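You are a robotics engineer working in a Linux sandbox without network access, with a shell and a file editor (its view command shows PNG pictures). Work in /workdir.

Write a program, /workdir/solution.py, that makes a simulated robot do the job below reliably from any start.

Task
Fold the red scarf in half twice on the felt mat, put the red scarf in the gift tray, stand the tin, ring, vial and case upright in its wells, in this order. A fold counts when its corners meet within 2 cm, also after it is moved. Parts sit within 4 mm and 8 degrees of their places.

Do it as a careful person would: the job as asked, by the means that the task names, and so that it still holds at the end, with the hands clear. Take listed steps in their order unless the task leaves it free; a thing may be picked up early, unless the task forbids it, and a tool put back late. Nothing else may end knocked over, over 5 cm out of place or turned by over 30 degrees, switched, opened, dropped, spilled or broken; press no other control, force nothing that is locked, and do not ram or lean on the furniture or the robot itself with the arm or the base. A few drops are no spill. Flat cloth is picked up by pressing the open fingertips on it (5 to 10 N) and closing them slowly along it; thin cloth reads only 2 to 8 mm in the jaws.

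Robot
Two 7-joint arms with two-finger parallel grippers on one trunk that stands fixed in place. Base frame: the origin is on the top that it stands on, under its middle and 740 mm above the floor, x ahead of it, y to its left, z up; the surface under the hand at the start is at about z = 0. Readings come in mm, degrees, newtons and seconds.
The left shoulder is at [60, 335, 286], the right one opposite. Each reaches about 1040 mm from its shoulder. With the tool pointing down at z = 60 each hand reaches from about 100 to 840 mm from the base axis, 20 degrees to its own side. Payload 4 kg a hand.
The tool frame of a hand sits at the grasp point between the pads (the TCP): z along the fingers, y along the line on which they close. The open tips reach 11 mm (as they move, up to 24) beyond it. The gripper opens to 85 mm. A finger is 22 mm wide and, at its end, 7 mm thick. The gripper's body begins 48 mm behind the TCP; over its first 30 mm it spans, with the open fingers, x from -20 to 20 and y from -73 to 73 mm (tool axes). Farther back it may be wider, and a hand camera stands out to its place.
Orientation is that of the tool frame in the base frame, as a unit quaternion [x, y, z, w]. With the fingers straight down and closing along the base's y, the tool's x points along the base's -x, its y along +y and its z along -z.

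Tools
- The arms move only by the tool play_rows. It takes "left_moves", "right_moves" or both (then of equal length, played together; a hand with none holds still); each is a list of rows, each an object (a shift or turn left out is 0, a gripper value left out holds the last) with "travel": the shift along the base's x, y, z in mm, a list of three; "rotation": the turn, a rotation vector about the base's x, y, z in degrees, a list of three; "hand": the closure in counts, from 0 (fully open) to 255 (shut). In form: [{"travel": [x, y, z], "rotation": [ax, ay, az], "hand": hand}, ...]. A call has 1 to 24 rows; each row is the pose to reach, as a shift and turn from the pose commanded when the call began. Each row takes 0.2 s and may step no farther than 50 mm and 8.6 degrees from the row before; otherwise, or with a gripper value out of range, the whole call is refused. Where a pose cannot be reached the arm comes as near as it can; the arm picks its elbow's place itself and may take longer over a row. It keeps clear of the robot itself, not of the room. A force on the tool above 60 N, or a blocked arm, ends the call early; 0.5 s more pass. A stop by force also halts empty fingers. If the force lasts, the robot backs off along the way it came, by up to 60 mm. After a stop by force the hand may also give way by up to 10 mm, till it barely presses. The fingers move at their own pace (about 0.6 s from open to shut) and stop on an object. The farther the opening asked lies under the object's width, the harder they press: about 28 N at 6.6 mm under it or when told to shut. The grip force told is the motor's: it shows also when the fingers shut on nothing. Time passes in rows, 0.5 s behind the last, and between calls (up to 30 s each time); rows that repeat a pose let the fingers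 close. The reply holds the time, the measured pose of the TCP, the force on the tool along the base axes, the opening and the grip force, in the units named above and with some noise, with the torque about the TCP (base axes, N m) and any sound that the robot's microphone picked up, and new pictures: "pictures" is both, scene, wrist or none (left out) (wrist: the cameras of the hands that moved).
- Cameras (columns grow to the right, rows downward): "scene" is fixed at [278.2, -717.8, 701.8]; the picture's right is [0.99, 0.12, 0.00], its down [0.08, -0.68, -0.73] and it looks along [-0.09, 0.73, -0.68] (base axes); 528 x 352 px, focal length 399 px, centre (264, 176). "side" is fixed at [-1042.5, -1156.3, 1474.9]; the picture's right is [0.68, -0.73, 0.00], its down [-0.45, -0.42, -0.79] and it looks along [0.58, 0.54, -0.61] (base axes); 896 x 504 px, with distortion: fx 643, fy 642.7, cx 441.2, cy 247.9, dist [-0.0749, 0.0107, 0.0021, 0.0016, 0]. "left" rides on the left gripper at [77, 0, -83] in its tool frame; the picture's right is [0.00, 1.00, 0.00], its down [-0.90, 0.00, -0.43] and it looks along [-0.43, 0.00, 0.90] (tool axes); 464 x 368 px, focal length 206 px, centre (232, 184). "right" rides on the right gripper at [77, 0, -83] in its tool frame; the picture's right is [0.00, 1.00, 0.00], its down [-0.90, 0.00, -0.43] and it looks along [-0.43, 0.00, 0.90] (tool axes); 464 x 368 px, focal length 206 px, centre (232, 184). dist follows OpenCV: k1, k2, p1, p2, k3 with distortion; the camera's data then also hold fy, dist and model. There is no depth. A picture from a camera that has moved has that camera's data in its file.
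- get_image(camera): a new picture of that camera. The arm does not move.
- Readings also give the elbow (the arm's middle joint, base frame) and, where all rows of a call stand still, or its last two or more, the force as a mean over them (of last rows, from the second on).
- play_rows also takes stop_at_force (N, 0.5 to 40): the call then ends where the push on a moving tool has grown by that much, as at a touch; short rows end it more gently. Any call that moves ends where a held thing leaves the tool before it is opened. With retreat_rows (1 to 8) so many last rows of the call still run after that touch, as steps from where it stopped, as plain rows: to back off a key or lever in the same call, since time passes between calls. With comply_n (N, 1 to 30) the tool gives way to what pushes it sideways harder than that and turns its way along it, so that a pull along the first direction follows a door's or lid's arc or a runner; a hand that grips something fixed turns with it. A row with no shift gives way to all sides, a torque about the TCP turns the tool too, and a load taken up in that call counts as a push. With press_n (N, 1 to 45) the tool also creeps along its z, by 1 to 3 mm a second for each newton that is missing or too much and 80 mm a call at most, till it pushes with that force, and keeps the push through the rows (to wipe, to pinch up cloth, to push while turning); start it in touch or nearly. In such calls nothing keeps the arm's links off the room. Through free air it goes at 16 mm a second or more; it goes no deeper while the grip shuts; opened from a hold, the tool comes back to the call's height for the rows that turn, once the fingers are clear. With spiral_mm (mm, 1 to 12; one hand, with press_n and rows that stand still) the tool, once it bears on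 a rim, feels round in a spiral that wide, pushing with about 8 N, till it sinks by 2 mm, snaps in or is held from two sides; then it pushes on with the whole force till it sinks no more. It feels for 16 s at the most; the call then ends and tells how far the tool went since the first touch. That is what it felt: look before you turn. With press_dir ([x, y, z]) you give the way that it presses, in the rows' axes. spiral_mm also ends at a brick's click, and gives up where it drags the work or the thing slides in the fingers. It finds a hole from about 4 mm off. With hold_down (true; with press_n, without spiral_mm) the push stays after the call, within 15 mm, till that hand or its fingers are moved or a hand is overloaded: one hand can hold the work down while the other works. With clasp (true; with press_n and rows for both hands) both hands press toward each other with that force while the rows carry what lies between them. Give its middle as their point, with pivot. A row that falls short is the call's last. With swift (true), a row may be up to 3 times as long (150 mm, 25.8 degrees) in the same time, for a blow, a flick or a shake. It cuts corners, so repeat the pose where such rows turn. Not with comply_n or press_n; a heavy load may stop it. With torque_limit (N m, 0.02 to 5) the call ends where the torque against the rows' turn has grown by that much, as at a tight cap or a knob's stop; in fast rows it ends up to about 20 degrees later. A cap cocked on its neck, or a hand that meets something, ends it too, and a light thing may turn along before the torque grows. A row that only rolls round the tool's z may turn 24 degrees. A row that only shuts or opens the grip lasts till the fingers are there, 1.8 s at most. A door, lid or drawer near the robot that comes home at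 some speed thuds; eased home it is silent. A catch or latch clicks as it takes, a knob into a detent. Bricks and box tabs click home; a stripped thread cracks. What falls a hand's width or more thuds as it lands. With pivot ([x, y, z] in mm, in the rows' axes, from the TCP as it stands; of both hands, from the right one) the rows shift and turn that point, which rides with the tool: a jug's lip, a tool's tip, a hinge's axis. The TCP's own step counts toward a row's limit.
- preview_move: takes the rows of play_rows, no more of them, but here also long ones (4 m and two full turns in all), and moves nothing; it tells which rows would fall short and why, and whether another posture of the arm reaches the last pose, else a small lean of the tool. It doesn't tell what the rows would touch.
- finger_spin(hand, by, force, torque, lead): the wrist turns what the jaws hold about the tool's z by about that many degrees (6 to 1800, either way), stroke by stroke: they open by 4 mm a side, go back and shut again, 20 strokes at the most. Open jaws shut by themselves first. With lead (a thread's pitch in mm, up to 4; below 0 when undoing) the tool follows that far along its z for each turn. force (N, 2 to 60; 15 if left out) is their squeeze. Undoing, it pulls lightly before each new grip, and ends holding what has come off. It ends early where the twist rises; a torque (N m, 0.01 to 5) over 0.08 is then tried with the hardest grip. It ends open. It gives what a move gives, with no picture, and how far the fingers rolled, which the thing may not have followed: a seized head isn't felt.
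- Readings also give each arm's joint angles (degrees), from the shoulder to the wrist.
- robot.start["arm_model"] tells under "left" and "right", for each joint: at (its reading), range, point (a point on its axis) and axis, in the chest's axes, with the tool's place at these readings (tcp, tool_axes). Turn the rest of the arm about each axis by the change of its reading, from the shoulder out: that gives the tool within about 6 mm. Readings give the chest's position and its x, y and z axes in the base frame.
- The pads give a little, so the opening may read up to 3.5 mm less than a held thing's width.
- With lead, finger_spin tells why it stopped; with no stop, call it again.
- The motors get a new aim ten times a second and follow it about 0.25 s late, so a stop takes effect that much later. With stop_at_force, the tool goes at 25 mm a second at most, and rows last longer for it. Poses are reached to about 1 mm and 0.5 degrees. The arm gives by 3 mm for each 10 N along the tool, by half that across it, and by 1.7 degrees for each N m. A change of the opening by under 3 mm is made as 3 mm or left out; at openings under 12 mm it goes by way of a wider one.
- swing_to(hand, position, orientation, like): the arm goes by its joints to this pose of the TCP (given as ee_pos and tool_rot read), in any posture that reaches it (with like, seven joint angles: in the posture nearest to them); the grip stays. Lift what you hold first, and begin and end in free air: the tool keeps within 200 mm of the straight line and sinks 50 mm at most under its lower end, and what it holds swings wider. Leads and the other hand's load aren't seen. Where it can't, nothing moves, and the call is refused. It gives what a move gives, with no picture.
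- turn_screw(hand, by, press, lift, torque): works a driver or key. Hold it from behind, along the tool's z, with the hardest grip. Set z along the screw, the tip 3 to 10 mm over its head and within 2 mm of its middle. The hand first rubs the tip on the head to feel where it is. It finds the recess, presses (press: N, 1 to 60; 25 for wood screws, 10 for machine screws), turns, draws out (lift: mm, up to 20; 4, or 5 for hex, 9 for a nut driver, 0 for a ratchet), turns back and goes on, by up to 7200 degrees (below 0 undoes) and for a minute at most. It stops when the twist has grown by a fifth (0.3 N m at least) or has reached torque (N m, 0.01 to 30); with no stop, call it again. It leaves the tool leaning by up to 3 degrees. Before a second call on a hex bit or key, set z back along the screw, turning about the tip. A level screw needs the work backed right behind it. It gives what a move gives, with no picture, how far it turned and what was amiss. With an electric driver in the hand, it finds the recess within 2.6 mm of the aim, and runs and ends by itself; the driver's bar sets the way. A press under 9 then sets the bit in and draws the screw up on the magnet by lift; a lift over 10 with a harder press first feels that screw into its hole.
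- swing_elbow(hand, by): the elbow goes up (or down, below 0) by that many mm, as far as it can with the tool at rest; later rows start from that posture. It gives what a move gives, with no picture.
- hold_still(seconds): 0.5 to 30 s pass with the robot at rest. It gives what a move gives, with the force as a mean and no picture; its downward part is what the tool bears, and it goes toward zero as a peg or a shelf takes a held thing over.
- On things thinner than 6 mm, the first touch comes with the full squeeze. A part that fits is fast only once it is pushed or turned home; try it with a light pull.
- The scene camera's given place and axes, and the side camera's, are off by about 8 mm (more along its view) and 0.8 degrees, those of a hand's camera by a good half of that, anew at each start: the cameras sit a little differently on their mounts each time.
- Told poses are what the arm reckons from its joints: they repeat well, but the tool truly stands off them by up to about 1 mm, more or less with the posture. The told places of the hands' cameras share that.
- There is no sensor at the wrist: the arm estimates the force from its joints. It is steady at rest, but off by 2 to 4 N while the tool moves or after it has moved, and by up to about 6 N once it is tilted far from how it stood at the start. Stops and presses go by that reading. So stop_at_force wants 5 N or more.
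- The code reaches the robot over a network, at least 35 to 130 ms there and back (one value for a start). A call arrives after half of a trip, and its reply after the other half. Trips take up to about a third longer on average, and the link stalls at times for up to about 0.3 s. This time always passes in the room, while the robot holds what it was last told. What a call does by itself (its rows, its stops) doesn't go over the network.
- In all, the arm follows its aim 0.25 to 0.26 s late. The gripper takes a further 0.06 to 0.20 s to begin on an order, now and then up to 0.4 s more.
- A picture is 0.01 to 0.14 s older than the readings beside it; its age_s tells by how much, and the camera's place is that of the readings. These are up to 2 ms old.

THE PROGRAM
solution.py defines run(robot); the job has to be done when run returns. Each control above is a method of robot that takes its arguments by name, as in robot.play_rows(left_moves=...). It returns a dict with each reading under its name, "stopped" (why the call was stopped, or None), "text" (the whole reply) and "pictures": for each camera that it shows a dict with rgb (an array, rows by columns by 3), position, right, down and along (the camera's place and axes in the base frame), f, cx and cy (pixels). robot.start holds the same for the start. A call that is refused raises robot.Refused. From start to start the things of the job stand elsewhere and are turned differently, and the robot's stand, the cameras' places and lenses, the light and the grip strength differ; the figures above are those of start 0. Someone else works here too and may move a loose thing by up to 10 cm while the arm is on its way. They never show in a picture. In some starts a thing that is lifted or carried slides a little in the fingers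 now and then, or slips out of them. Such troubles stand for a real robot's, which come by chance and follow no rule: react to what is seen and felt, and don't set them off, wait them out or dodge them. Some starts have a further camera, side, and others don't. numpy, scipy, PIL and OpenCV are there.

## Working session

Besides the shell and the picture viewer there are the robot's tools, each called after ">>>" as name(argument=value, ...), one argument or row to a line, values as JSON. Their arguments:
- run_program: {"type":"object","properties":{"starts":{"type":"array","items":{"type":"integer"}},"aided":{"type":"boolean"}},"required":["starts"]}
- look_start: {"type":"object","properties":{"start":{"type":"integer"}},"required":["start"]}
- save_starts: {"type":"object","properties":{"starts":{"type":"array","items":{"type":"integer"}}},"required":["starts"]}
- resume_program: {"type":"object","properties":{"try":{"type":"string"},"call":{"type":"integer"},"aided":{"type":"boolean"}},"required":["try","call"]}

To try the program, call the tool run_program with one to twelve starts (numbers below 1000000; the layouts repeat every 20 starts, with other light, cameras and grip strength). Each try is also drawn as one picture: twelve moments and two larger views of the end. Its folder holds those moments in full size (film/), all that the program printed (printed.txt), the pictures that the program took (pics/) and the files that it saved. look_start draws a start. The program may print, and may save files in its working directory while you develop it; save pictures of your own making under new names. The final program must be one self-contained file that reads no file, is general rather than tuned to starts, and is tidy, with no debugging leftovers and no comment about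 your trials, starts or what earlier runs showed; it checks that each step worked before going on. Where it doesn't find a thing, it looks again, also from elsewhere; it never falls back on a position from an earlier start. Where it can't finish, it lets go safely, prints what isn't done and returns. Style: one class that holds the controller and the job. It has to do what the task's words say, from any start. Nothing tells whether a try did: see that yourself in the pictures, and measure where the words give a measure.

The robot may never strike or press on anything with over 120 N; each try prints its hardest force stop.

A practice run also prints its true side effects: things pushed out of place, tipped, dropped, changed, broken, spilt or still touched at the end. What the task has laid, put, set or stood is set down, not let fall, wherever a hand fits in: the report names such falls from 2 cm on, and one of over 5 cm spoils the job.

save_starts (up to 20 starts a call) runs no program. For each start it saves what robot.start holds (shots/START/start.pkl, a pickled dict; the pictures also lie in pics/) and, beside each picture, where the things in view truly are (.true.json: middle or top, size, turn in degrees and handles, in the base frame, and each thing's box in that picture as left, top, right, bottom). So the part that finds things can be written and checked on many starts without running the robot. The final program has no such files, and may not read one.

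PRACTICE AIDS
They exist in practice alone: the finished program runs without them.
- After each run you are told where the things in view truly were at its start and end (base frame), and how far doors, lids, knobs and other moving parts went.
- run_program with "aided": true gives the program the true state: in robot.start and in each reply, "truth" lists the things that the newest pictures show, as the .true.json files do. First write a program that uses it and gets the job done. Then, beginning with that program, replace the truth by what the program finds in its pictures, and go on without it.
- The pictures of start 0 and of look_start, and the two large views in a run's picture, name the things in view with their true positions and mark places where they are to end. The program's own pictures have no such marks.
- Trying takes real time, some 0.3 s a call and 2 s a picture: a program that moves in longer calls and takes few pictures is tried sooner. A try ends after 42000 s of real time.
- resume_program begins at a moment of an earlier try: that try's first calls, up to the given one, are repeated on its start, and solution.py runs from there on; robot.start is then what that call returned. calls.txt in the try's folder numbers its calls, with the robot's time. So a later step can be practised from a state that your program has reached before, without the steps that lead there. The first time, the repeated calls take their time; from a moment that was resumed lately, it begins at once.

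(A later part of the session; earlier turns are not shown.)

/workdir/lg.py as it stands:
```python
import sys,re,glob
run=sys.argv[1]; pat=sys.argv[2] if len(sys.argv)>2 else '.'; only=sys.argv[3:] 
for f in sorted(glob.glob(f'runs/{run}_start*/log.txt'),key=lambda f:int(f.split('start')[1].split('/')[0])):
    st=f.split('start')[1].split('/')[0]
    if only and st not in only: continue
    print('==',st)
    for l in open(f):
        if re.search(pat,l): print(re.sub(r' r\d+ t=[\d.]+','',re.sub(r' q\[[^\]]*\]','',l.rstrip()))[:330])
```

>>> run_program(
  starts=[0,20,40,60,80,100,120,140,160,180,200,220],
  aided=true,
)

```text
start 0: the program ran to its end; ended at 81 s after 26 calls; force stops 0; side effects: neckerchief is still touched; picture: runs/018_start0/film.png
truly, at the start (base frame, mm): red scarf middle [400.0, 353.0, 3.0], its own corners [[220.0, 533.0, 3.0], [220.0, 173.0, 3.0], [580.0, 173.0, 3.0], [580.0, 533.0, 3.0]], 100% lying open; felt mat top [460.0, 373.0, 3.0], turned 90.0 degrees; gift tray top [292.0, -37.0, 4.0], turned 90.0 degrees; hair pin tin middle [81.0, -224.0, 13.0], turned -163.0 degrees; wooden scarf ring middle [187.0, -309.0, 13.0], turned 4.0 degrees; glitter vial middle [101.0, -143.0, 21.0], turned -26.0 degrees; brooch case middle [392.0, -306.0, 15.0], turned -133.0 degrees; small wicker basket middle [504.0, -78.0, 20.0], turned -91.0 degrees; gift tray middle [292.0, -77.0, 15.0], turned -90.0 degrees; bare hair stick middle [232.0, -446.0, 22.0], turned -90.0 degrees
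truly, at the end (base frame, mm): red scarf middle [436.0, 298.0, 6.0], its own corners [[513.0, 480.0, 10.0], [510.0, 120.0, 15.0], [509.0, 117.0, 27.0], [515.0, 476.0, 23.0]], 45% lying open; felt mat top [460.0, 373.0, 3.0], turned 90.0 degrees; gift tray top [292.0, -37.0, 4.0], turned 90.0 degrees; hair pin tin middle [81.0, -224.0, 13.0], turned -163.0 degrees; wooden scarf ring middle [187.0, -309.0, 13.0], turned 4.0 degrees; glitter vial middle [101.0, -143.0, 21.0], turned -26.0 degrees; brooch case middle [392.0, -306.0, 15.0], turned -133.0 degrees; small wicker basket middle [504.0, -78.0, 20.0], turned -91.0 degrees; gift tray middle [292.0, -77.0, 15.0], turned -90.0 degrees; folded teal t-shirt middle [345.0, 768.0, 31.0], turned -89.0 degrees; folded teal t-shirt middle [355.0, 772.0, 10.0], turned -91.0 degrees

start 20: the program ran to its end; ended at 78 s after 27 calls; force stops 0; side effects: neckerchief is still touched; picture: runs/018_start20/film.png
truly, at the start (base frame, mm): red scarf middle [400.0, 353.0, 3.0], its own corners [[220.0, 533.0, 3.0], [220.0, 173.0, 3.0], [580.0, 173.0, 3.0], [580.0, 533.0, 3.0]], 100% lying open; felt mat top [460.0, 373.0, 3.0], turned 90.0 degrees; gift tray top [292.0, -38.0, 4.0], turned 90.0 degrees; hair pin tin middle [81.0, -224.0, 13.0], turned -163.0 degrees; wooden scarf ring middle [187.0, -309.0, 13.0], turned 4.0 degrees; glitter vial middle [101.0, -143.0, 21.0], turned -26.0 degrees; brooch case middle [392.0, -306.0, 15.0], turned -133.0 degrees; small wicker basket middle [504.0, -79.0, 20.0], turned -91.0 degrees; gift tray middle [292.0, -78.0, 15.0], turned -90.0 degrees; hair stick pattern card middle [619.0, -645.0, 133.0], turned -90.0 degrees; bare hair stick middle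 [232.0, -447.0, 22.0], turned -90.0 degrees; bare hair stick middle [232.0, -485.0, 22.0], turned -90.0 degrees
truly, at the end (base frame, mm): red scarf middle [432.0, 298.0, 6.0], its own corners [[487.0, 479.0, 3.0], [481.0, 120.0, 3.0], [513.0, 115.0, 3.0], [515.0, 475.0, 3.0]], 45% lying open; felt mat top [460.0, 373.0, 3.0], turned 90.0 degrees; gift tray top [292.0, -38.0, 4.0], turned 90.0 degrees; hair pin tin middle [81.0, -224.0, 13.0], turned -163.0 degrees; wooden scarf ring middle [187.0, -309.0, 13.0], turned 4.0 degrees; glitter vial middle [101.0, -143.0, 21.0], turned -26.0 degrees; brooch case middle [392.0, -306.0, 15.0], turned -133.0 degrees; small wicker basket middle [504.0, -79.0, 20.0], turned -91.0 degrees; gift tray middle [292.0, -78.0, 15.0], turned -90.0 degrees; folded teal t-shirt middle [345.0, 768.0, 31.0], turned -89.0 degrees; folded teal t-shirt middle [355.0, 772.0, 10.0], turned -91.0 degrees

start 40: the program ran to its end; ended at 95 s after 32 calls; force stops 0; side effects: neckerchief is still touched; picture: runs/018_start40/film.png
truly, at the start (base frame, mm): red scarf middle [400.0, 353.0, 3.0], its own corners [[220.0, 533.0, 3.0], [220.0, 173.0, 3.0], [580.0, 173.0, 3.0], [580.0, 533.0, 3.0]], 100% lying open; felt mat top [460.0, 373.0, 3.0], turned 90.0 degrees; gift tray top [292.0, -37.0, 4.0], turned 90.0 degrees; hair pin tin middle [81.0, -224.0, 13.0], turned -163.0 degrees; wooden scarf ring middle [187.0, -309.0, 13.0], turned 4.0 degrees; glitter vial middle [101.0, -143.0, 21.0], turned -26.0 degrees; brooch case middle [392.0, -306.0, 15.0], turned -133.0 degrees; small wicker basket middle [504.0, -78.0, 20.0], turned -91.0 degrees; gift tray middle [292.0, -77.0, 15.0], turned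 -90.0 degrees
truly, at the end (base frame, mm): red scarf middle [468.0, 161.0, 20.0], its own corners [[489.0, 87.0, 3.0], [401.0, 94.0, 3.0], [487.0, 99.0, 31.0], [523.0, 197.0, 47.0]], 18% lying open; felt mat top [460.0, 373.0, 3.0], turned 90.0 degrees; gift tray top [292.0, -37.0, 4.0], turned 90.0 degrees; hair pin tin middle [81.0, -224.0, 13.0], turned -163.0 degrees; wooden scarf ring middle [187.0, -309.0, 13.0], turned 4.0 degrees; glitter vial middle [101.0, -143.0, 21.0], turned -26.0 degrees; brooch case middle [392.0, -306.0, 15.0], turned -133.0 degrees; small wicker basket middle [504.0, -78.0, 20.0], turned -91.0 degrees; gift tray middle [292.0, -77.0, 15.0], turned -90.0 degrees; folded teal t-shirt middle [345.0, 768.0, 31.0], turned -89.0 degrees; folded teal t-shirt middle [355.0, 772.0, 10.0], turned -91.0 degrees

start 60: the program ran to its end; ended at 92 s after 31 calls; force stops 0; side effects: neckerchief is still touched; picture: runs/018_start60/film.png
truly, at the start (base frame, mm): red scarf middle [400.0, 353.0, 3.0], its own corners [[220.0, 533.0, 3.0], [220.0, 173.0, 3.0], [580.0, 173.0, 3.0], [580.0, 533.0, 3.0]], 100% lying open; felt mat top [460.0, 373.0, 3.0], turned 90.0 degrees; gift tray top [292.0, -38.0, 4.0], turned 90.0 degrees; hair pin tin middle [81.0, -224.0, 13.0], turned -163.0 degrees; wooden scarf ring middle [187.0, -309.0, 13.0], turned 4.0 degrees; glitter vial middle [101.0, -143.0, 21.0], turned -26.0 degrees; brooch case middle [392.0, -306.0, 15.0], turned -133.0 degrees; small wicker basket middle [504.0, -79.0, 20.0], turned -91.0 degrees; gift tray middle [292.0, -78.0, 15.0], turned -90.0 degrees; hair stick pattern card middle [619.0, -645.0, 133.0], turned -90.0 degrees; bare hair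 stick middle [232.0, -447.0, 22.0], turned -90.0 degrees; bare hair stick middle [232.0, -485.0, 22.0], turned -90.0 degrees; stick rest middle [210.0, -485.0, 11.0], turned -90.0 degrees
truly, at the end (base frame, mm): red scarf middle [435.0, 305.0, 9.0], its own corners [[509.0, 488.0, 21.0], [513.0, 134.0, 3.0], [516.0, 125.0, 31.0], [505.0, 481.0, 31.0]], 44% lying open; felt mat top [460.0, 373.0, 3.0], turned 90.0 degrees; gift tray top [292.0, -38.0, 4.0], turned 90.0 degrees; hair pin tin middle [81.0, -224.0, 13.0], turned -163.0 degrees; wooden scarf ring middle [187.0, -309.0, 13.0], turned 4.0 degrees; glitter vial middle [101.0, -143.0, 21.0], turned -26.0 degrees; brooch case middle [392.0, -306.0, 15.0], turned -133.0 degrees; small wicker basket middle [504.0, -79.0, 20.0], turned -91.0 degrees; gift tray middle [292.0, -78.0, 15.0], turned -90.0 degrees; folded teal t-shirt middle [345.0, 768.0, 31.0], turned -89.0 degrees; folded teal t-shirt middle [355.0, 772.0, 10.0], turned -91.0 degrees

start 80: the program ran to its end; ended at 95 s after 34 calls; force stops 0; side effects: neckerchief is still touched; picture: runs/018_start80/film.png
truly, at the start (base frame, mm): red scarf middle [400.0, 353.0, 3.0], its own corners [[220.0, 533.0, 3.0], [220.0, 173.0, 3.0], [580.0, 173.0, 3.0], [580.0, 533.0, 3.0]], 100% lying open; felt mat top [460.0, 373.0, 3.0], turned 90.0 degrees; gift tray top [292.0, -37.0, 4.0], turned 90.0 degrees; hair pin tin middle [81.0, -224.0, 13.0], turned -163.0 degrees; wooden scarf ring middle [187.0, -309.0, 13.0], turned 4.0 degrees; glitter vial middle [101.0, -143.0, 21.0], turned -26.0 degrees; brooch case middle [392.0, -306.0, 15.0], turned -133.0 degrees; small wicker basket middle [504.0, -78.0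, 20.0], turned -91.0 degrees; gift tray middle [292.0, -77.0, 15.0], turned -90.0 degrees; bare hair stick middle [232.0, -446.0, 22.0], turned -90.0 degrees
truly, at the end (base frame, mm): red scarf middle [348.0, 295.0, 7.0], its own corners [[443.0, 467.0, 3.0], [412.0, 113.0, 3.0], [417.0, 110.0, 3.0], [439.0, 469.0, 4.0]], 45% lying open; felt mat top [460.0, 373.0, 3.0], turned 90.0 degrees; gift tray top [292.0, -37.0, 4.0], turned 90.0 degrees; hair pin tin middle [81.0, -224.0, 13.0], turned -163.0 degrees; wooden scarf ring middle [187.0, -309.0, 13.0], turned 4.0 degrees; glitter vial middle [101.0, -143.0, 21.0], turned -26.0 degrees; brooch case middle [392.0, -306.0, 15.0], turned -133.0 degrees; gift tray middle [292.0, -77.0, 15.0], turned -90.0 degrees; small wicker basket middle [504.0, -78.0, 20.0], turned -91.0 degrees; folded teal t-shirt middle [345.0, 768.0, 31.0], turned -89.0 degrees; folded teal t-shirt middle [355.0, 772.0, 10.0], turned -91.0 degrees

start 100: the program ran to its end; ended at 84 s after 26 calls; force stops 0; side effects: neckerchief is still touched; picture: runs/018_start100/film.png
truly, at the start (base frame, mm): red scarf middle [400.0, 353.0, 3.0], its own corners [[220.0, 533.0, 3.0], [220.0, 173.0, 3.0], [580.0, 173.0, 3.0], [580.0, 533.0, 3.0]], 100% lying open; felt mat top [460.0, 373.0, 3.0], turned 90.0 degrees; gift tray top [292.0, -37.0, 4.0], turned 90.0 degrees; hair pin tin middle [81.0, -224.0, 13.0], turned -163.0 degrees; wooden scarf ring middle [187.0, -309.0, 13.0], turned 4.0 degrees; glitter vial middle [101.0, -143.0, 21.0], turned -26.0 degrees; brooch case middle [392.0, -306.0, 15.0], turned -133.0 degrees; small wicker basket middle [504.0, -78.0, 20.0], turned -91.0 degrees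; gift tray middle [292.0, -77.0, 15.0], turned -90.0 degrees
truly, at the end (base frame, mm): red scarf middle [350.0, 296.0, 6.0], its own corners [[401.0, 479.0, 3.0], [401.0, 120.0, 3.0], [405.0, 111.0, 3.0], [414.0, 470.0, 3.0]], 43% lying open; felt mat top [460.0, 373.0, 3.0], turned 90.0 degrees; gift tray top [292.0, -37.0, 4.0], turned 90.0 degrees; hair pin tin middle [81.0, -224.0, 13.0], turned -163.0 degrees; wooden scarf ring middle [187.0, -309.0, 13.0], turned 4.0 degrees; glitter vial middle [101.0, -143.0, 21.0], turned -26.0 degrees; brooch case middle [392.0, -306.0, 15.0], turned -133.0 degrees; gift tray middle [292.0, -77.0, 15.0], turned -90.0 degrees; small wicker basket middle [504.0, -78.0, 20.0], turned -91.0 degrees; folded teal t-shirt middle [345.0, 768.0, 31.0], turned -89.0 degrees; folded teal t-shirt middle [355.0, 772.0, 10.0], turned -91.0 degrees

start 120: the program ran to its end; ended at 94 s after 31 calls; force stops 0; side effects: neckerchief is still touched; picture: runs/018_start120/film.png
truly, at the start (base frame, mm): red scarf middle [400.0, 353.0, 3.0], its own corners [[220.0, 533.0, 3.0], [220.0, 173.0, 3.0], [580.0, 173.0, 3.0], [580.0, 533.0, 3.0]], 100% lying open; felt mat top [460.0, 373.0, 3.0], turned 90.0 degrees; gift tray top [292.0, -37.0, 4.0], turned 90.0 degrees; hair pin tin middle [81.0, -224.0, 13.0], turned -163.0 degrees; wooden scarf ring middle [187.0, -309.0, 13.0], turned 4.0 degrees; glitter vial middle [101.0, -143.0, 21.0], turned -26.0 degrees; brooch case middle [392.0, -306.0, 15.0], turned -133.0 degrees; small wicker basket middle [504.0, -78.0, 20.0], turned -91.0 degrees; gift tray middle [292.0, -77.0, 15.0], turned -90.0 degrees; bare hair stick middle [232.0, -446.0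, 22.0], turned -90.0 degrees
truly, at the end (base frame, mm): red scarf middle [357.0, 297.0, 6.0], its own corners [[441.0, 477.0, 3.0], [437.0, 120.0, 3.0], [434.0, 114.0, 5.0], [444.0, 473.0, 3.0]], 46% lying open; felt mat top [460.0, 373.0, 3.0], turned 90.0 degrees; gift tray top [292.0, -37.0, 4.0], turned 90.0 degrees; hair pin tin middle [81.0, -224.0, 13.0], turned -163.0 degrees; wooden scarf ring middle [187.0, -309.0, 13.0], turned 4.0 degrees; glitter vial middle [101.0, -143.0, 21.0], turned -26.0 degrees; brooch case middle [392.0, -306.0, 15.0], turned -133.0 degrees; gift tray middle [292.0, -77.0, 15.0], turned -90.0 degrees; small wicker basket middle [504.0, -78.0, 20.0], turned -91.0 degrees; folded teal t-shirt middle [345.0, 768.0, 31.0], turned -89.0 degrees; folded teal t-shirt middle [355.0, 772.0, 10.0], turned -91.0 degrees

start 140: the program ran to its end; ended at 89 s after 31 calls; force stops 0; side effects: neckerchief is still touched; picture: runs/018_start140/film.png
truly, at the start (base frame, mm): red scarf middle [400.0, 353.0, 3.0], its own corners [[220.0, 533.0, 3.0], [220.0, 173.0, 3.0], [580.0, 173.0, 3.0], [580.0, 533.0, 3.0]], 100% lying open; felt mat top [460.0, 373.0, 3.0], turned 90.0 degrees; gift tray top [292.0, -37.0, 4.0], turned 90.0 degrees; hair pin tin middle [81.0, -224.0, 13.0], turned -163.0 degrees; wooden scarf ring middle [187.0, -309.0, 13.0], turned 4.0 degrees; glitter vial middle [101.0, -143.0, 21.0], turned -26.0 degrees; brooch case middle [392.0, -306.0, 15.0], turned -133.0 degrees; small wicker basket middle [504.0, -78.0, 20.0], turned -91.0 degrees; gift tray middle [292.0, -77.0, 15.0], turned -90.0 degrees; bare hair stick middle [232.0, -446.0, 22.0], turned -90.0 degrees
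truly, at the end (base frame, mm): red scarf middle [355.0, 299.0, 8.0], its own corners [[440.0, 475.0, 3.0], [423.0, 125.0, 6.0], [438.0, 116.0, 6.0], [442.0, 474.0, 3.0]], 46% lying open; felt mat top [460.0, 373.0, 3.0], turned 90.0 degrees; gift tray top [292.0, -37.0, 4.0], turned 90.0 degrees; hair pin tin middle [81.0, -224.0, 13.0], turned -163.0 degrees; wooden scarf ring middle [187.0, -309.0, 13.0], turned 4.0 degrees; glitter vial middle [101.0, -143.0, 21.0], turned -26.0 degrees; brooch case middle [392.0, -306.0, 15.0], turned -133.0 degrees; gift tray middle [292.0, -77.0, 15.0], turned -90.0 degrees; small wicker basket middle [504.0, -78.0, 20.0], turned -91.0 degrees; folded teal t-shirt middle [345.0, 768.0, 31.0], turned -89.0 degrees; folded teal t-shirt middle [355.0, 772.0, 10.0], turned -91.0 degrees

start 160: the program ran to its end; ended at 82 s after 26 calls; force stops 0; side effects: neckerchief is still touched; picture: runs/018_start160/film.png
truly, at the start (base frame, mm): red scarf middle [400.0, 353.0, 3.0], its own corners [[220.0, 533.0, 3.0], [220.0, 173.0, 3.0], [580.0, 173.0, 3.0], [580.0, 533.0, 3.0]], 100% lying open; felt mat top [460.0, 373.0, 3.0], turned 90.0 degrees; gift tray top [292.0, -37.0, 4.0], turned 90.0 degrees; hair pin tin middle [81.0, -224.0, 13.0], turned -163.0 degrees; wooden scarf ring middle [187.0, -309.0, 13.0], turned 4.0 degrees; glitter vial middle [101.0, -143.0, 21.0], turned -26.0 degrees; brooch case middle [392.0, -306.0, 15.0], turned -133.0 degrees; small wicker basket middle [504.0, -78.0, 20.0], turned -91.0 degrees; gift tray middle [292.0, -77.0, 15.0], turned -90.0 degrees
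truly, at the end (base frame, mm): red scarf middle [358.0, 294.0, 6.0], its own corners [[446.0, 472.0, 3.0], [436.0, 114.0, 3.0], [440.0, 114.0, 4.0], [444.0, 473.0, 4.0]], 47% lying open; felt mat top [460.0, 373.0, 3.0], turned 90.0 degrees; gift tray top [292.0, -37.0, 4.0], turned 90.0 degrees; hair pin tin middle [81.0, -224.0, 13.0], turned -163.0 degrees; wooden scarf ring middle [187.0, -309.0, 13.0], turned 4.0 degrees; glitter vial middle [101.0, -143.0, 21.0], turned -26.0 degrees; brooch case middle [392.0, -306.0, 15.0], turned -133.0 degrees; gift tray middle [292.0, -77.0, 15.0], turned -90.0 degrees; small wicker basket middle [504.0, -78.0, 20.0], turned -91.0 degrees; folded teal t-shirt middle [345.0, 768.0, 31.0], turned -89.0 degrees; folded teal t-shirt middle [355.0, 772.0, 10.0], turned -91.0 degrees

start 180: the program ran to its end; ended at 81 s after 26 calls; force stops 0; side effects: neckerchief is still touched; picture: runs/018_start180/film.png
truly, at the start (base frame, mm): red scarf middle [400.0, 353.0, 3.0], its own corners [[220.0, 533.0, 3.0], [220.0, 173.0, 3.0], [580.0, 173.0, 3.0], [580.0, 533.0, 3.0]], 100% lying open; felt mat top [460.0, 373.0, 3.0], turned 90.0 degrees; gift tray top [292.0, -38.0, 4.0], turned 90.0 degrees; hair pin tin middle [81.0, -224.0, 13.0], turned -163.0 degrees; wooden scarf ring middle [187.0, -309.0, 13.0], turned 4.0 degrees; glitter vial middle [101.0, -143.0, 21.0], turned -26.0 degrees; brooch case middle [392.0, -306.0, 15.0], turned -133.0 degrees; small wicker basket middle [504.0, -79.0, 20.0], turned -91.0 degrees; gift tray middle [292.0, -78.0, 15.0], turned -90.0 degrees
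truly, at the end (base frame, mm): red scarf middle [355.0, 296.0, 6.0], its own corners [[438.0, 476.0, 3.0], [431.0, 116.0, 3.0], [436.0, 113.0, 3.0], [444.0, 473.0, 3.0]], 46% lying open; felt mat top [460.0, 373.0, 3.0], turned 90.0 degrees; gift tray top [292.0, -38.0, 4.0], turned 90.0 degrees; hair pin tin middle [81.0, -224.0, 13.0], turned -163.0 degrees; wooden scarf ring middle [187.0, -309.0, 13.0], turned 4.0 degrees; glitter vial middle [101.0, -143.0, 21.0], turned -26.0 degrees; brooch case middle [392.0, -306.0, 15.0], turned -133.0 degrees; gift tray middle [292.0, -78.0, 15.0], turned -90.0 degrees; small wicker basket middle [504.0, -79.0, 20.0], turned -91.0 degrees; folded teal t-shirt middle [345.0, 768.0, 31.0], turned -89.0 degrees; folded teal t-shirt middle [355.0, 772.0, 10.0], turned -91.0 degrees

start 200: the program ran to its end; ended at 97 s after 32 calls; force stops 0; side effects: neckerchief is still touched; picture: runs/018_start200/film.png
truly, at the start (base frame, mm): red scarf middle [400.0, 353.0, 3.0], its own corners [[220.0, 533.0, 3.0], [220.0, 173.0, 3.0], [580.0, 173.0, 3.0], [580.0, 533.0, 3.0]], 100% lying open; felt mat top [460.0, 373.0, 3.0], turned 90.0 degrees; gift tray top [292.0, -37.0, 4.0], turned 90.0 degrees; hair pin tin middle [81.0, -224.0, 13.0], turned -163.0 degrees; wooden scarf ring middle [187.0, -309.0, 13.0], turned 4.0 degrees; glitter vial middle [101.0, -143.0, 21.0], turned -26.0 degrees; brooch case middle [392.0, -306.0, 15.0], turned -133.0 degrees; small wicker basket middle [504.0, -78.0, 20.0], turned -91.0 degrees; gift tray middle [292.0, -77.0, 15.0], turned -90.0 degrees
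truly, at the end (base frame, mm): red scarf middle [418.0, 152.0, 23.0], its own corners [[442.0, 162.0, 3.0], [404.0, 129.0, 4.0], [417.0, 133.0, 59.0], [441.0, 130.0, 53.0]], 17% lying open; felt mat top [460.0, 373.0, 3.0], turned 90.0 degrees; gift tray top [292.0, -37.0, 4.0], turned 90.0 degrees; hair pin tin middle [81.0, -224.0, 13.0], turned -163.0 degrees; wooden scarf ring middle [187.0, -309.0, 13.0], turned 4.0 degrees; glitter vial middle [101.0, -143.0, 21.0], turned -26.0 degrees; brooch case middle [392.0, -306.0, 15.0], turned -133.0 degrees; gift tray middle [292.0, -77.0, 15.0], turned -90.0 degrees; small wicker basket middle [504.0, -78.0, 20.0], turned -91.0 degrees; folded teal t-shirt middle [345.0, 768.0, 31.0], turned -89.0 degrees; folded teal t-shirt middle [355.0, 772.0, 10.0], turned -91.0 degrees

start 220: the program ran to its end; ended at 92 s after 31 calls; force stops 0; side effects: neckerchief is still touched; picture: runs/018_start220/film.png
truly, at the start (base frame, mm): red scarf middle [400.0, 353.0, 3.0], its own corners [[220.0, 533.0, 3.0], [220.0, 173.0, 3.0], [580.0, 173.0, 3.0], [580.0, 533.0, 3.0]], 100% lying open; felt mat top [460.0, 373.0, 3.0], turned 90.0 degrees; gift tray top [292.0, -37.0, 4.0], turned 90.0 degrees; hair pin tin middle [81.0, -224.0, 13.0], turned -163.0 degrees; wooden scarf ring middle [187.0, -309.0, 13.0], turned 4.0 degrees; glitter vial middle [101.0, -143.0, 21.0], turned -26.0 degrees; brooch case middle [392.0, -306.0, 15.0], turned -133.0 degrees; small wicker basket middle [504.0, -78.0, 20.0], turned -91.0 degrees; gift tray middle [292.0, -77.0, 15.0], turned -90.0 degrees
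truly, at the end (base frame, mm): red scarf middle [353.0, 300.0, 7.0], its own corners [[403.0, 484.0, 3.0], [406.0, 124.0, 3.0], [427.0, 121.0, 20.0], [442.0, 473.0, 3.0]], 46% lying open; felt mat top [460.0, 373.0, 3.0], turned 90.0 degrees; gift tray top [292.0, -37.0, 4.0], turned 90.0 degrees; hair pin tin middle [81.0, -224.0, 13.0], turned -163.0 degrees; wooden scarf ring middle [187.0, -309.0, 13.0], turned 4.0 degrees; glitter vial middle [101.0, -143.0, 21.0], turned -26.0 degrees; brooch case middle [392.0, -306.0, 15.0], turned -133.0 degrees; gift tray middle [292.0, -77.0, 15.0], turned -90.0 degrees; small wicker basket middle [504.0, -78.0, 20.0], turned -91.0 degrees; folded teal t-shirt middle [345.0, 768.0, 31.0], turned -89.0 degrees; folded teal t-shirt middle [355.0, 772.0, 10.0], turned -91.0 degrees
```

```bash
cd /workdir; python3 lg.py 018 '^PAR|^P |^R [A-D]|REFUSED' | cut -c1-150 | sed 's/ W .*//' | tr '\n' ' ' | sed 's/== /\n/g'; echo; grep -c 'out of reach' runs/018*/log.txt | grep -v ':0'
```

```text
0 PAR 0 0 P f1 w 33 F 42 {'left': [(2.8, 26)], 'right': [(2.0, 26)]} R B 1 long0 [3,-3] side [-1,-1] R B -1 long0 [-7,-9] side [2,0] R C 1 long0 [-1,-3] side [1,0] R C -1 long0 [-3,-1] side [4,2] R A 1 long0 [-1,-4] side [2,1] R A -1 long0 [-2,1] side [4,3] 
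20 PAR 6 0 P f1 w 33 F 42 {'left': [(1.6, 21)], 'right': [(1.6, 21)]} R B 1 long0 [10,9] side [5,5] R B -1 long0 [-1,-3] side [4,4] R C 1 long0 [5,4] side [4,5] R C -1 long0 [0,0] side [6,6] R A 1 long0 [2,0] side [4,4] R A -1 long0 [-28,-32] side [4,5] 
40 PAR 0 1 P f1 w 33 F 42 {'left': [(0.4, 3)]} P f1 w 33 F 42 {'right': [(2.0, 22)]} R B 1 long0 [240,-14] side [21,15] R B -1 long0 [-37,-29] side [-155,-5] R C 1 long0 [209,-30] side [25,-26] R C -1 long0 [-1,-35] side [-130,-10] R A 1 long0 [167,-17] side [3,-14] R A -1 long0 [-34,-86] side [-110,-5] 
60 PAR 6 1 P f1 w 33 F 42 {'left': [(1.6, 18)]} P f1 w 33 F 42 {'right': [(2.1, 19)]} R B 1 long0 [11,5] side [6,5] R B -1 long0 [-5,3] side [9,9] R C 1 long0 [8,6] side [7,5] R C -1 long0 [2,10] side [10,8] R A 1 long0 [4,2] side [9,7] R A -1 long0 [4,-3] side [7,8] 
80 PAR 0 0 P f1 w 33 F 42 {'left': [(2.0, 20)], 'right': [(0.0, 20), (1.5, 27)]} R C 1 long0 [12,5] side [1,4] R C -1 long0 [4,-7] side [-3,3] R A 1 long0 [6,-1] side [0,7] R A -1 long0 [6,-6] side [-3,4] R D 1 long0 [3,1] side [-1,5] R D -1 long0 [4,-5] side [-2,3] 
100 PAR 6 0 P f1 w 33 F 42 {'left': [(1.9, 19)], 'right': [(1.9, 19)]} R C 1 long0 [-5,9] side [10,11] R C -1 long0 [-12,-3] side [10,9] R A 1 long0 [-3,8] side [10,11] R A -1 long0 [-12,-4] side [9,10] R D 1 long0 [-10,0] side [11,11] R D -1 long0 [-13,-4] side [9,9] 
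120 PAR 0 1 P f1 w 33 F 42 {'left': [(2.1, 17)]} P f1 w 33 F 42 {'right': [(1.5, 19)]} R C 1 long0 [2,6] side [2,2] R C -1 long0 [-3,-1] side [3,3] R A 1 long0 [1,-2] side [2,5] R A -1 long0 [-1,0] side [3,5] R D 1 long0 [0,2] side [4,9] R D -1 long0 [-2,3] side [4,7] 
140 PAR 6 1 P f1 w 33 F 42 {'left': [(2.1, 19)]} P f1 w 33 F 42 {'right': [(2.1, 20)]} R C 1 long0 [9,10] side [5,6] R C -1 long0 [-1,-5] side [4,7] R A 1 long0 [8,6] side [2,8] R A -1 long0 [-1,-14] side [2,8] R D 1 long0 [3,-6] side [0,12] R D -1 long0 [-2,-15] side [1,9] 
160 PAR 0 0 P f1 w 33 F 42 {'left': [(1.7, 23)], 'right': [(2.0, 23)]} R A 1 long0 [7,1] side [-2,-1] R A -1 long0 [3,-6] side [-2,-1] R D 1 long0 [1,-2] side [-2,-1] R D -1 long0 [2,-7] side [-3,-1] R B 1 long0 [1,-3] side [-3,-1] R B -1 long0 [2,-4] side [-1,0] 
180 PAR 6 0 P f1 w 33 F 42 {'left': [(2.2, 22)], 'right': [(2.2, 22)]} R A 1 long0 [3,7] side [5,5] R A -1 long0 [0,5] side [4,5] R D 1 long0 [-1,1] side [4,6] R D -1 long0 [-1,2] side [3,4] R B 1 long0 [1,2] side [3,4] R B -1 long0 [-6,-5] side [3,3] 
200 PAR 0 1 P f1 w 33 F 42 {'left': [(0.8, 5)]} P f1 w 33 F 42 {'right': [(1.7, 7)]} R A 1 long0 [257,27] side [88,28] R A -1 long0 [-211,-6] side [-44,32] R D 1 long0 [181,-6] side [118,59] R D -1 long0 [-164,2] side [91,-8] R B 1 long0 [105,-10] side [118,64] R B -1 long0 [1,-13] side [32,-4] 
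220 PAR 6 1 P f1 w 33 F 42 {'left': [(2.0, 19)]} P f1 w 33 F 42 {'right': [(2.0, 18)]} R A 1 long0 [0,34] side [9,2] R A -1 long0 [-39,-23] side [7,-1] R D 1 long0 [-20,-24] side [9,5] R D -1 long0 [-39,-20] side [9,3] R B 1 long0 [-22,-23] side [9,6] R B -1 long0 [-39,-21] side [11,3] 
```

```bash
cd /workdir && ls && wc -l dev/*.py && cat dev/base.py
```

```text
an.py
dev
lg.py
pics
pred.py
runs
sheet.py
shots
solution.py
start0
tbl.py
  125 dev/base.py
   33 dev/dbg.py
   45 dev/ex.py
   47 dev/fold.py
   82 dev/lib.py
   43 dev/sim.py
   47 dev/sim2.py
   13 dev/viz.py
  435 total
"""Motion layer (dev copy)."""
import numpy as np
from scipy.spatial.transform import Rotation as Rot

SIDES = ("left", "right")
DOWN = Rot.from_quat([0, 1, 0, 0])
UP = np.array([0.0, 0.0, 1.0])


class Base:
    def __init__(self, robot):
        self.robot = robot
        self.now = robot.start
        self.model = {s: {k: np.array(v, float) for k, v in robot.start["arm_model"][s].items()} for s in SIDES}
        self.chest = np.array(robot.start["chest position"], float)
        self.chest_axes = np.array(robot.start["chest axes"], float).T

    def call(self, name, **args):
        reply = getattr(self.robot, name)(**args)
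        if "left_ee_pos" in reply:
            self.now = reply
        return reply

    def pos(self, side):
        return np.array(self.now[side + "_ee_pos"], float)

    def ori(self, side):
        return Rot.from_quat(self.now[side + "_tool_rot"])

    def joints(self, side):
        return np.array(self.now[side + "_joint angles"], float)

    def width(self, side):
        return float(self.now[side + "_width"])

    @staticmethod
    def tool(yaw, tilt=0.0, roll=0.0):
        return (Rot.from_euler("z", yaw, degrees=True) * DOWN * Rot.from_euler("y", -tilt, degrees=True)
                * Rot.from_euler("x", roll, degrees=True))

    @staticmethod
    def counts(width):
        return int(round(np.clip(255 * (1 - width / 85.0), 0, 255)))

    @staticmethod
    def tip(width):
        return 24.0 - 13.0 * (width / 85.0) ** 2

    def chain(self, side, q):
        m = self.model[side]
        turn, shift = self.chest_axes, self.chest
        points, axes = np.empty((7, 3)), np.empty((7, 3))
        steps = Rot.from_rotvec(m["axis"] * np.radians(q - m["at"])[:, None]).as_matrix()
        for i in range(7):
            points[i] = turn @ m["point"][i] + shift
            axes[i] = turn @ m["axis"][i]
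            turn = turn @ steps[i]
            shift = points[i] - turn @ m["point"][i]
        return turn @ m["tcp"] + shift, turn @ m["tool_axes"].T, points, axes

    def solve(self, side, pos, rot, seed, margin=4.0):
        lo, hi = self.model[side]["range"].T + np.array([[margin], [-margin]])
        q, goal = np.clip(seed, lo, hi), rot.as_matrix()
        for step in range(60):
            tcp, axes_now, points, axes = self.chain(side, q)
            err = np.r_[(pos - tcp) / 300.0, Rot.from_matrix(goal @ axes_now.T).as_rotvec()]
            if np.abs(err).max() < 2e-3 and step > 5:
                return q
            jac = np.vstack([np.cross(axes, tcp - points).T / 300.0, axes.T])
            inv = jac.T @ np.linalg.inv(jac @ jac.T + 2e-3 * np.eye(6))
            wish = np.zeros(7)
            wish[2] = -0.3 * np.radians(q[2]) * (step < 25)
            dq = inv @ err + wish - inv @ (jac @ wish)
            q = np.clip(q + np.degrees(dq * min(1.0, 0.4 / max(np.abs(dq).max(), 1e-9))), lo, hi)
        return None

    def posture(self, side, pos, rot):
        """Elbow-up joint angles for a tool pose, or None."""
        m = self.model[side]
        wrist = pos - 309.0 * rot.apply(UP)
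        reach = wrist - (self.chest + m["point"][1])
        q = np.array([np.degrees(np.arctan2(reach[1], reach[0])) * np.sign(m["axis"][0][2]), 25, 0, 100, 0, 55, 0.0])
        _, now, _, axes = self.chain(side, q)
        twist = Rot.from_matrix(rot.as_matrix() @ now.T).as_quat()
        q[6] = (np.degrees(2 * np.arctan2(twist[:3] @ axes[6], twist[3])) + 180) % 360 - 180
        return self.solve(side, pos, rot, q)

    def swing(self, side, pos, rot):
        pos = np.array(pos, float)
        like = self.posture(side, pos, rot)
        extra = {} if like is None else {"like": like.tolist()}
        return self.call("swing_to", hand=side, position=pos.tolist(), orientation=rot.as_quat().tolist(), **extra)

    def move(self, goals, grip=None, step=45.0, turn=8.0, pictures="none", **options):
        """goals: side -> pose or list of poses; a pose is a position or (position, rotation)."""
        paths = {s: [g if isinstance(g, tuple) else (g, None) for g in (v if isinstance(v, list) else [v])]
                 for s, v in goals.items()}
        last = {s: (self.pos(s), self.ori(s)) for s in paths}
        rows = []
        for k in range(len(next(iter(paths.values())))):
            legs = {s: (np.array(p[k][0], float), last[s][1] if p[k][1] is None else p[k][1]) for s, p in paths.items()}
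            spin = {s: (legs[s][1] * last[s][1].inv()).as_rotvec() for s in paths}
            n = max(1, *(int(np.ceil(max(np.linalg.norm(legs[s][0] - last[s][0]) / step,
                                         np.degrees(np.linalg.norm(spin[s])) / turn))) for s in paths))
            for f in np.arange(1, n + 1) / n:
                rows.append({s: (last[s][0] + f * (legs[s][0] - last[s][0]), Rot.from_rotvec(f * spin[s]) * last[s][1])
                             for s in paths})
            last = legs
        for first in range(0, len(rows), 24):
            args = {}
            for s in paths:
                here, facing = self.pos(s), self.ori(s)
                args[s + "_moves"] = [{"travel": (r[s][0] - here).tolist(),
                                       "rotation": np.degrees((r[s][1] * facing.inv()).as_rotvec()).tolist()}
                                      for r in rows[first:first + 24]]
                if grip is not None:
                    for row in args[s + "_moves"]:
                        row["hand"] = self.counts(grip)
            reply = self.call("play_rows", pictures=pictures if first + 24 >= len(rows) else "none", **args, **options)
            if reply["stopped"] or "out of reach" in reply["text"]:
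                return False
        return True

    def rows(self, rows, **options):
        return self.call("play_rows", **{s + "_moves": r for s, r in rows.items()}, **options)
```

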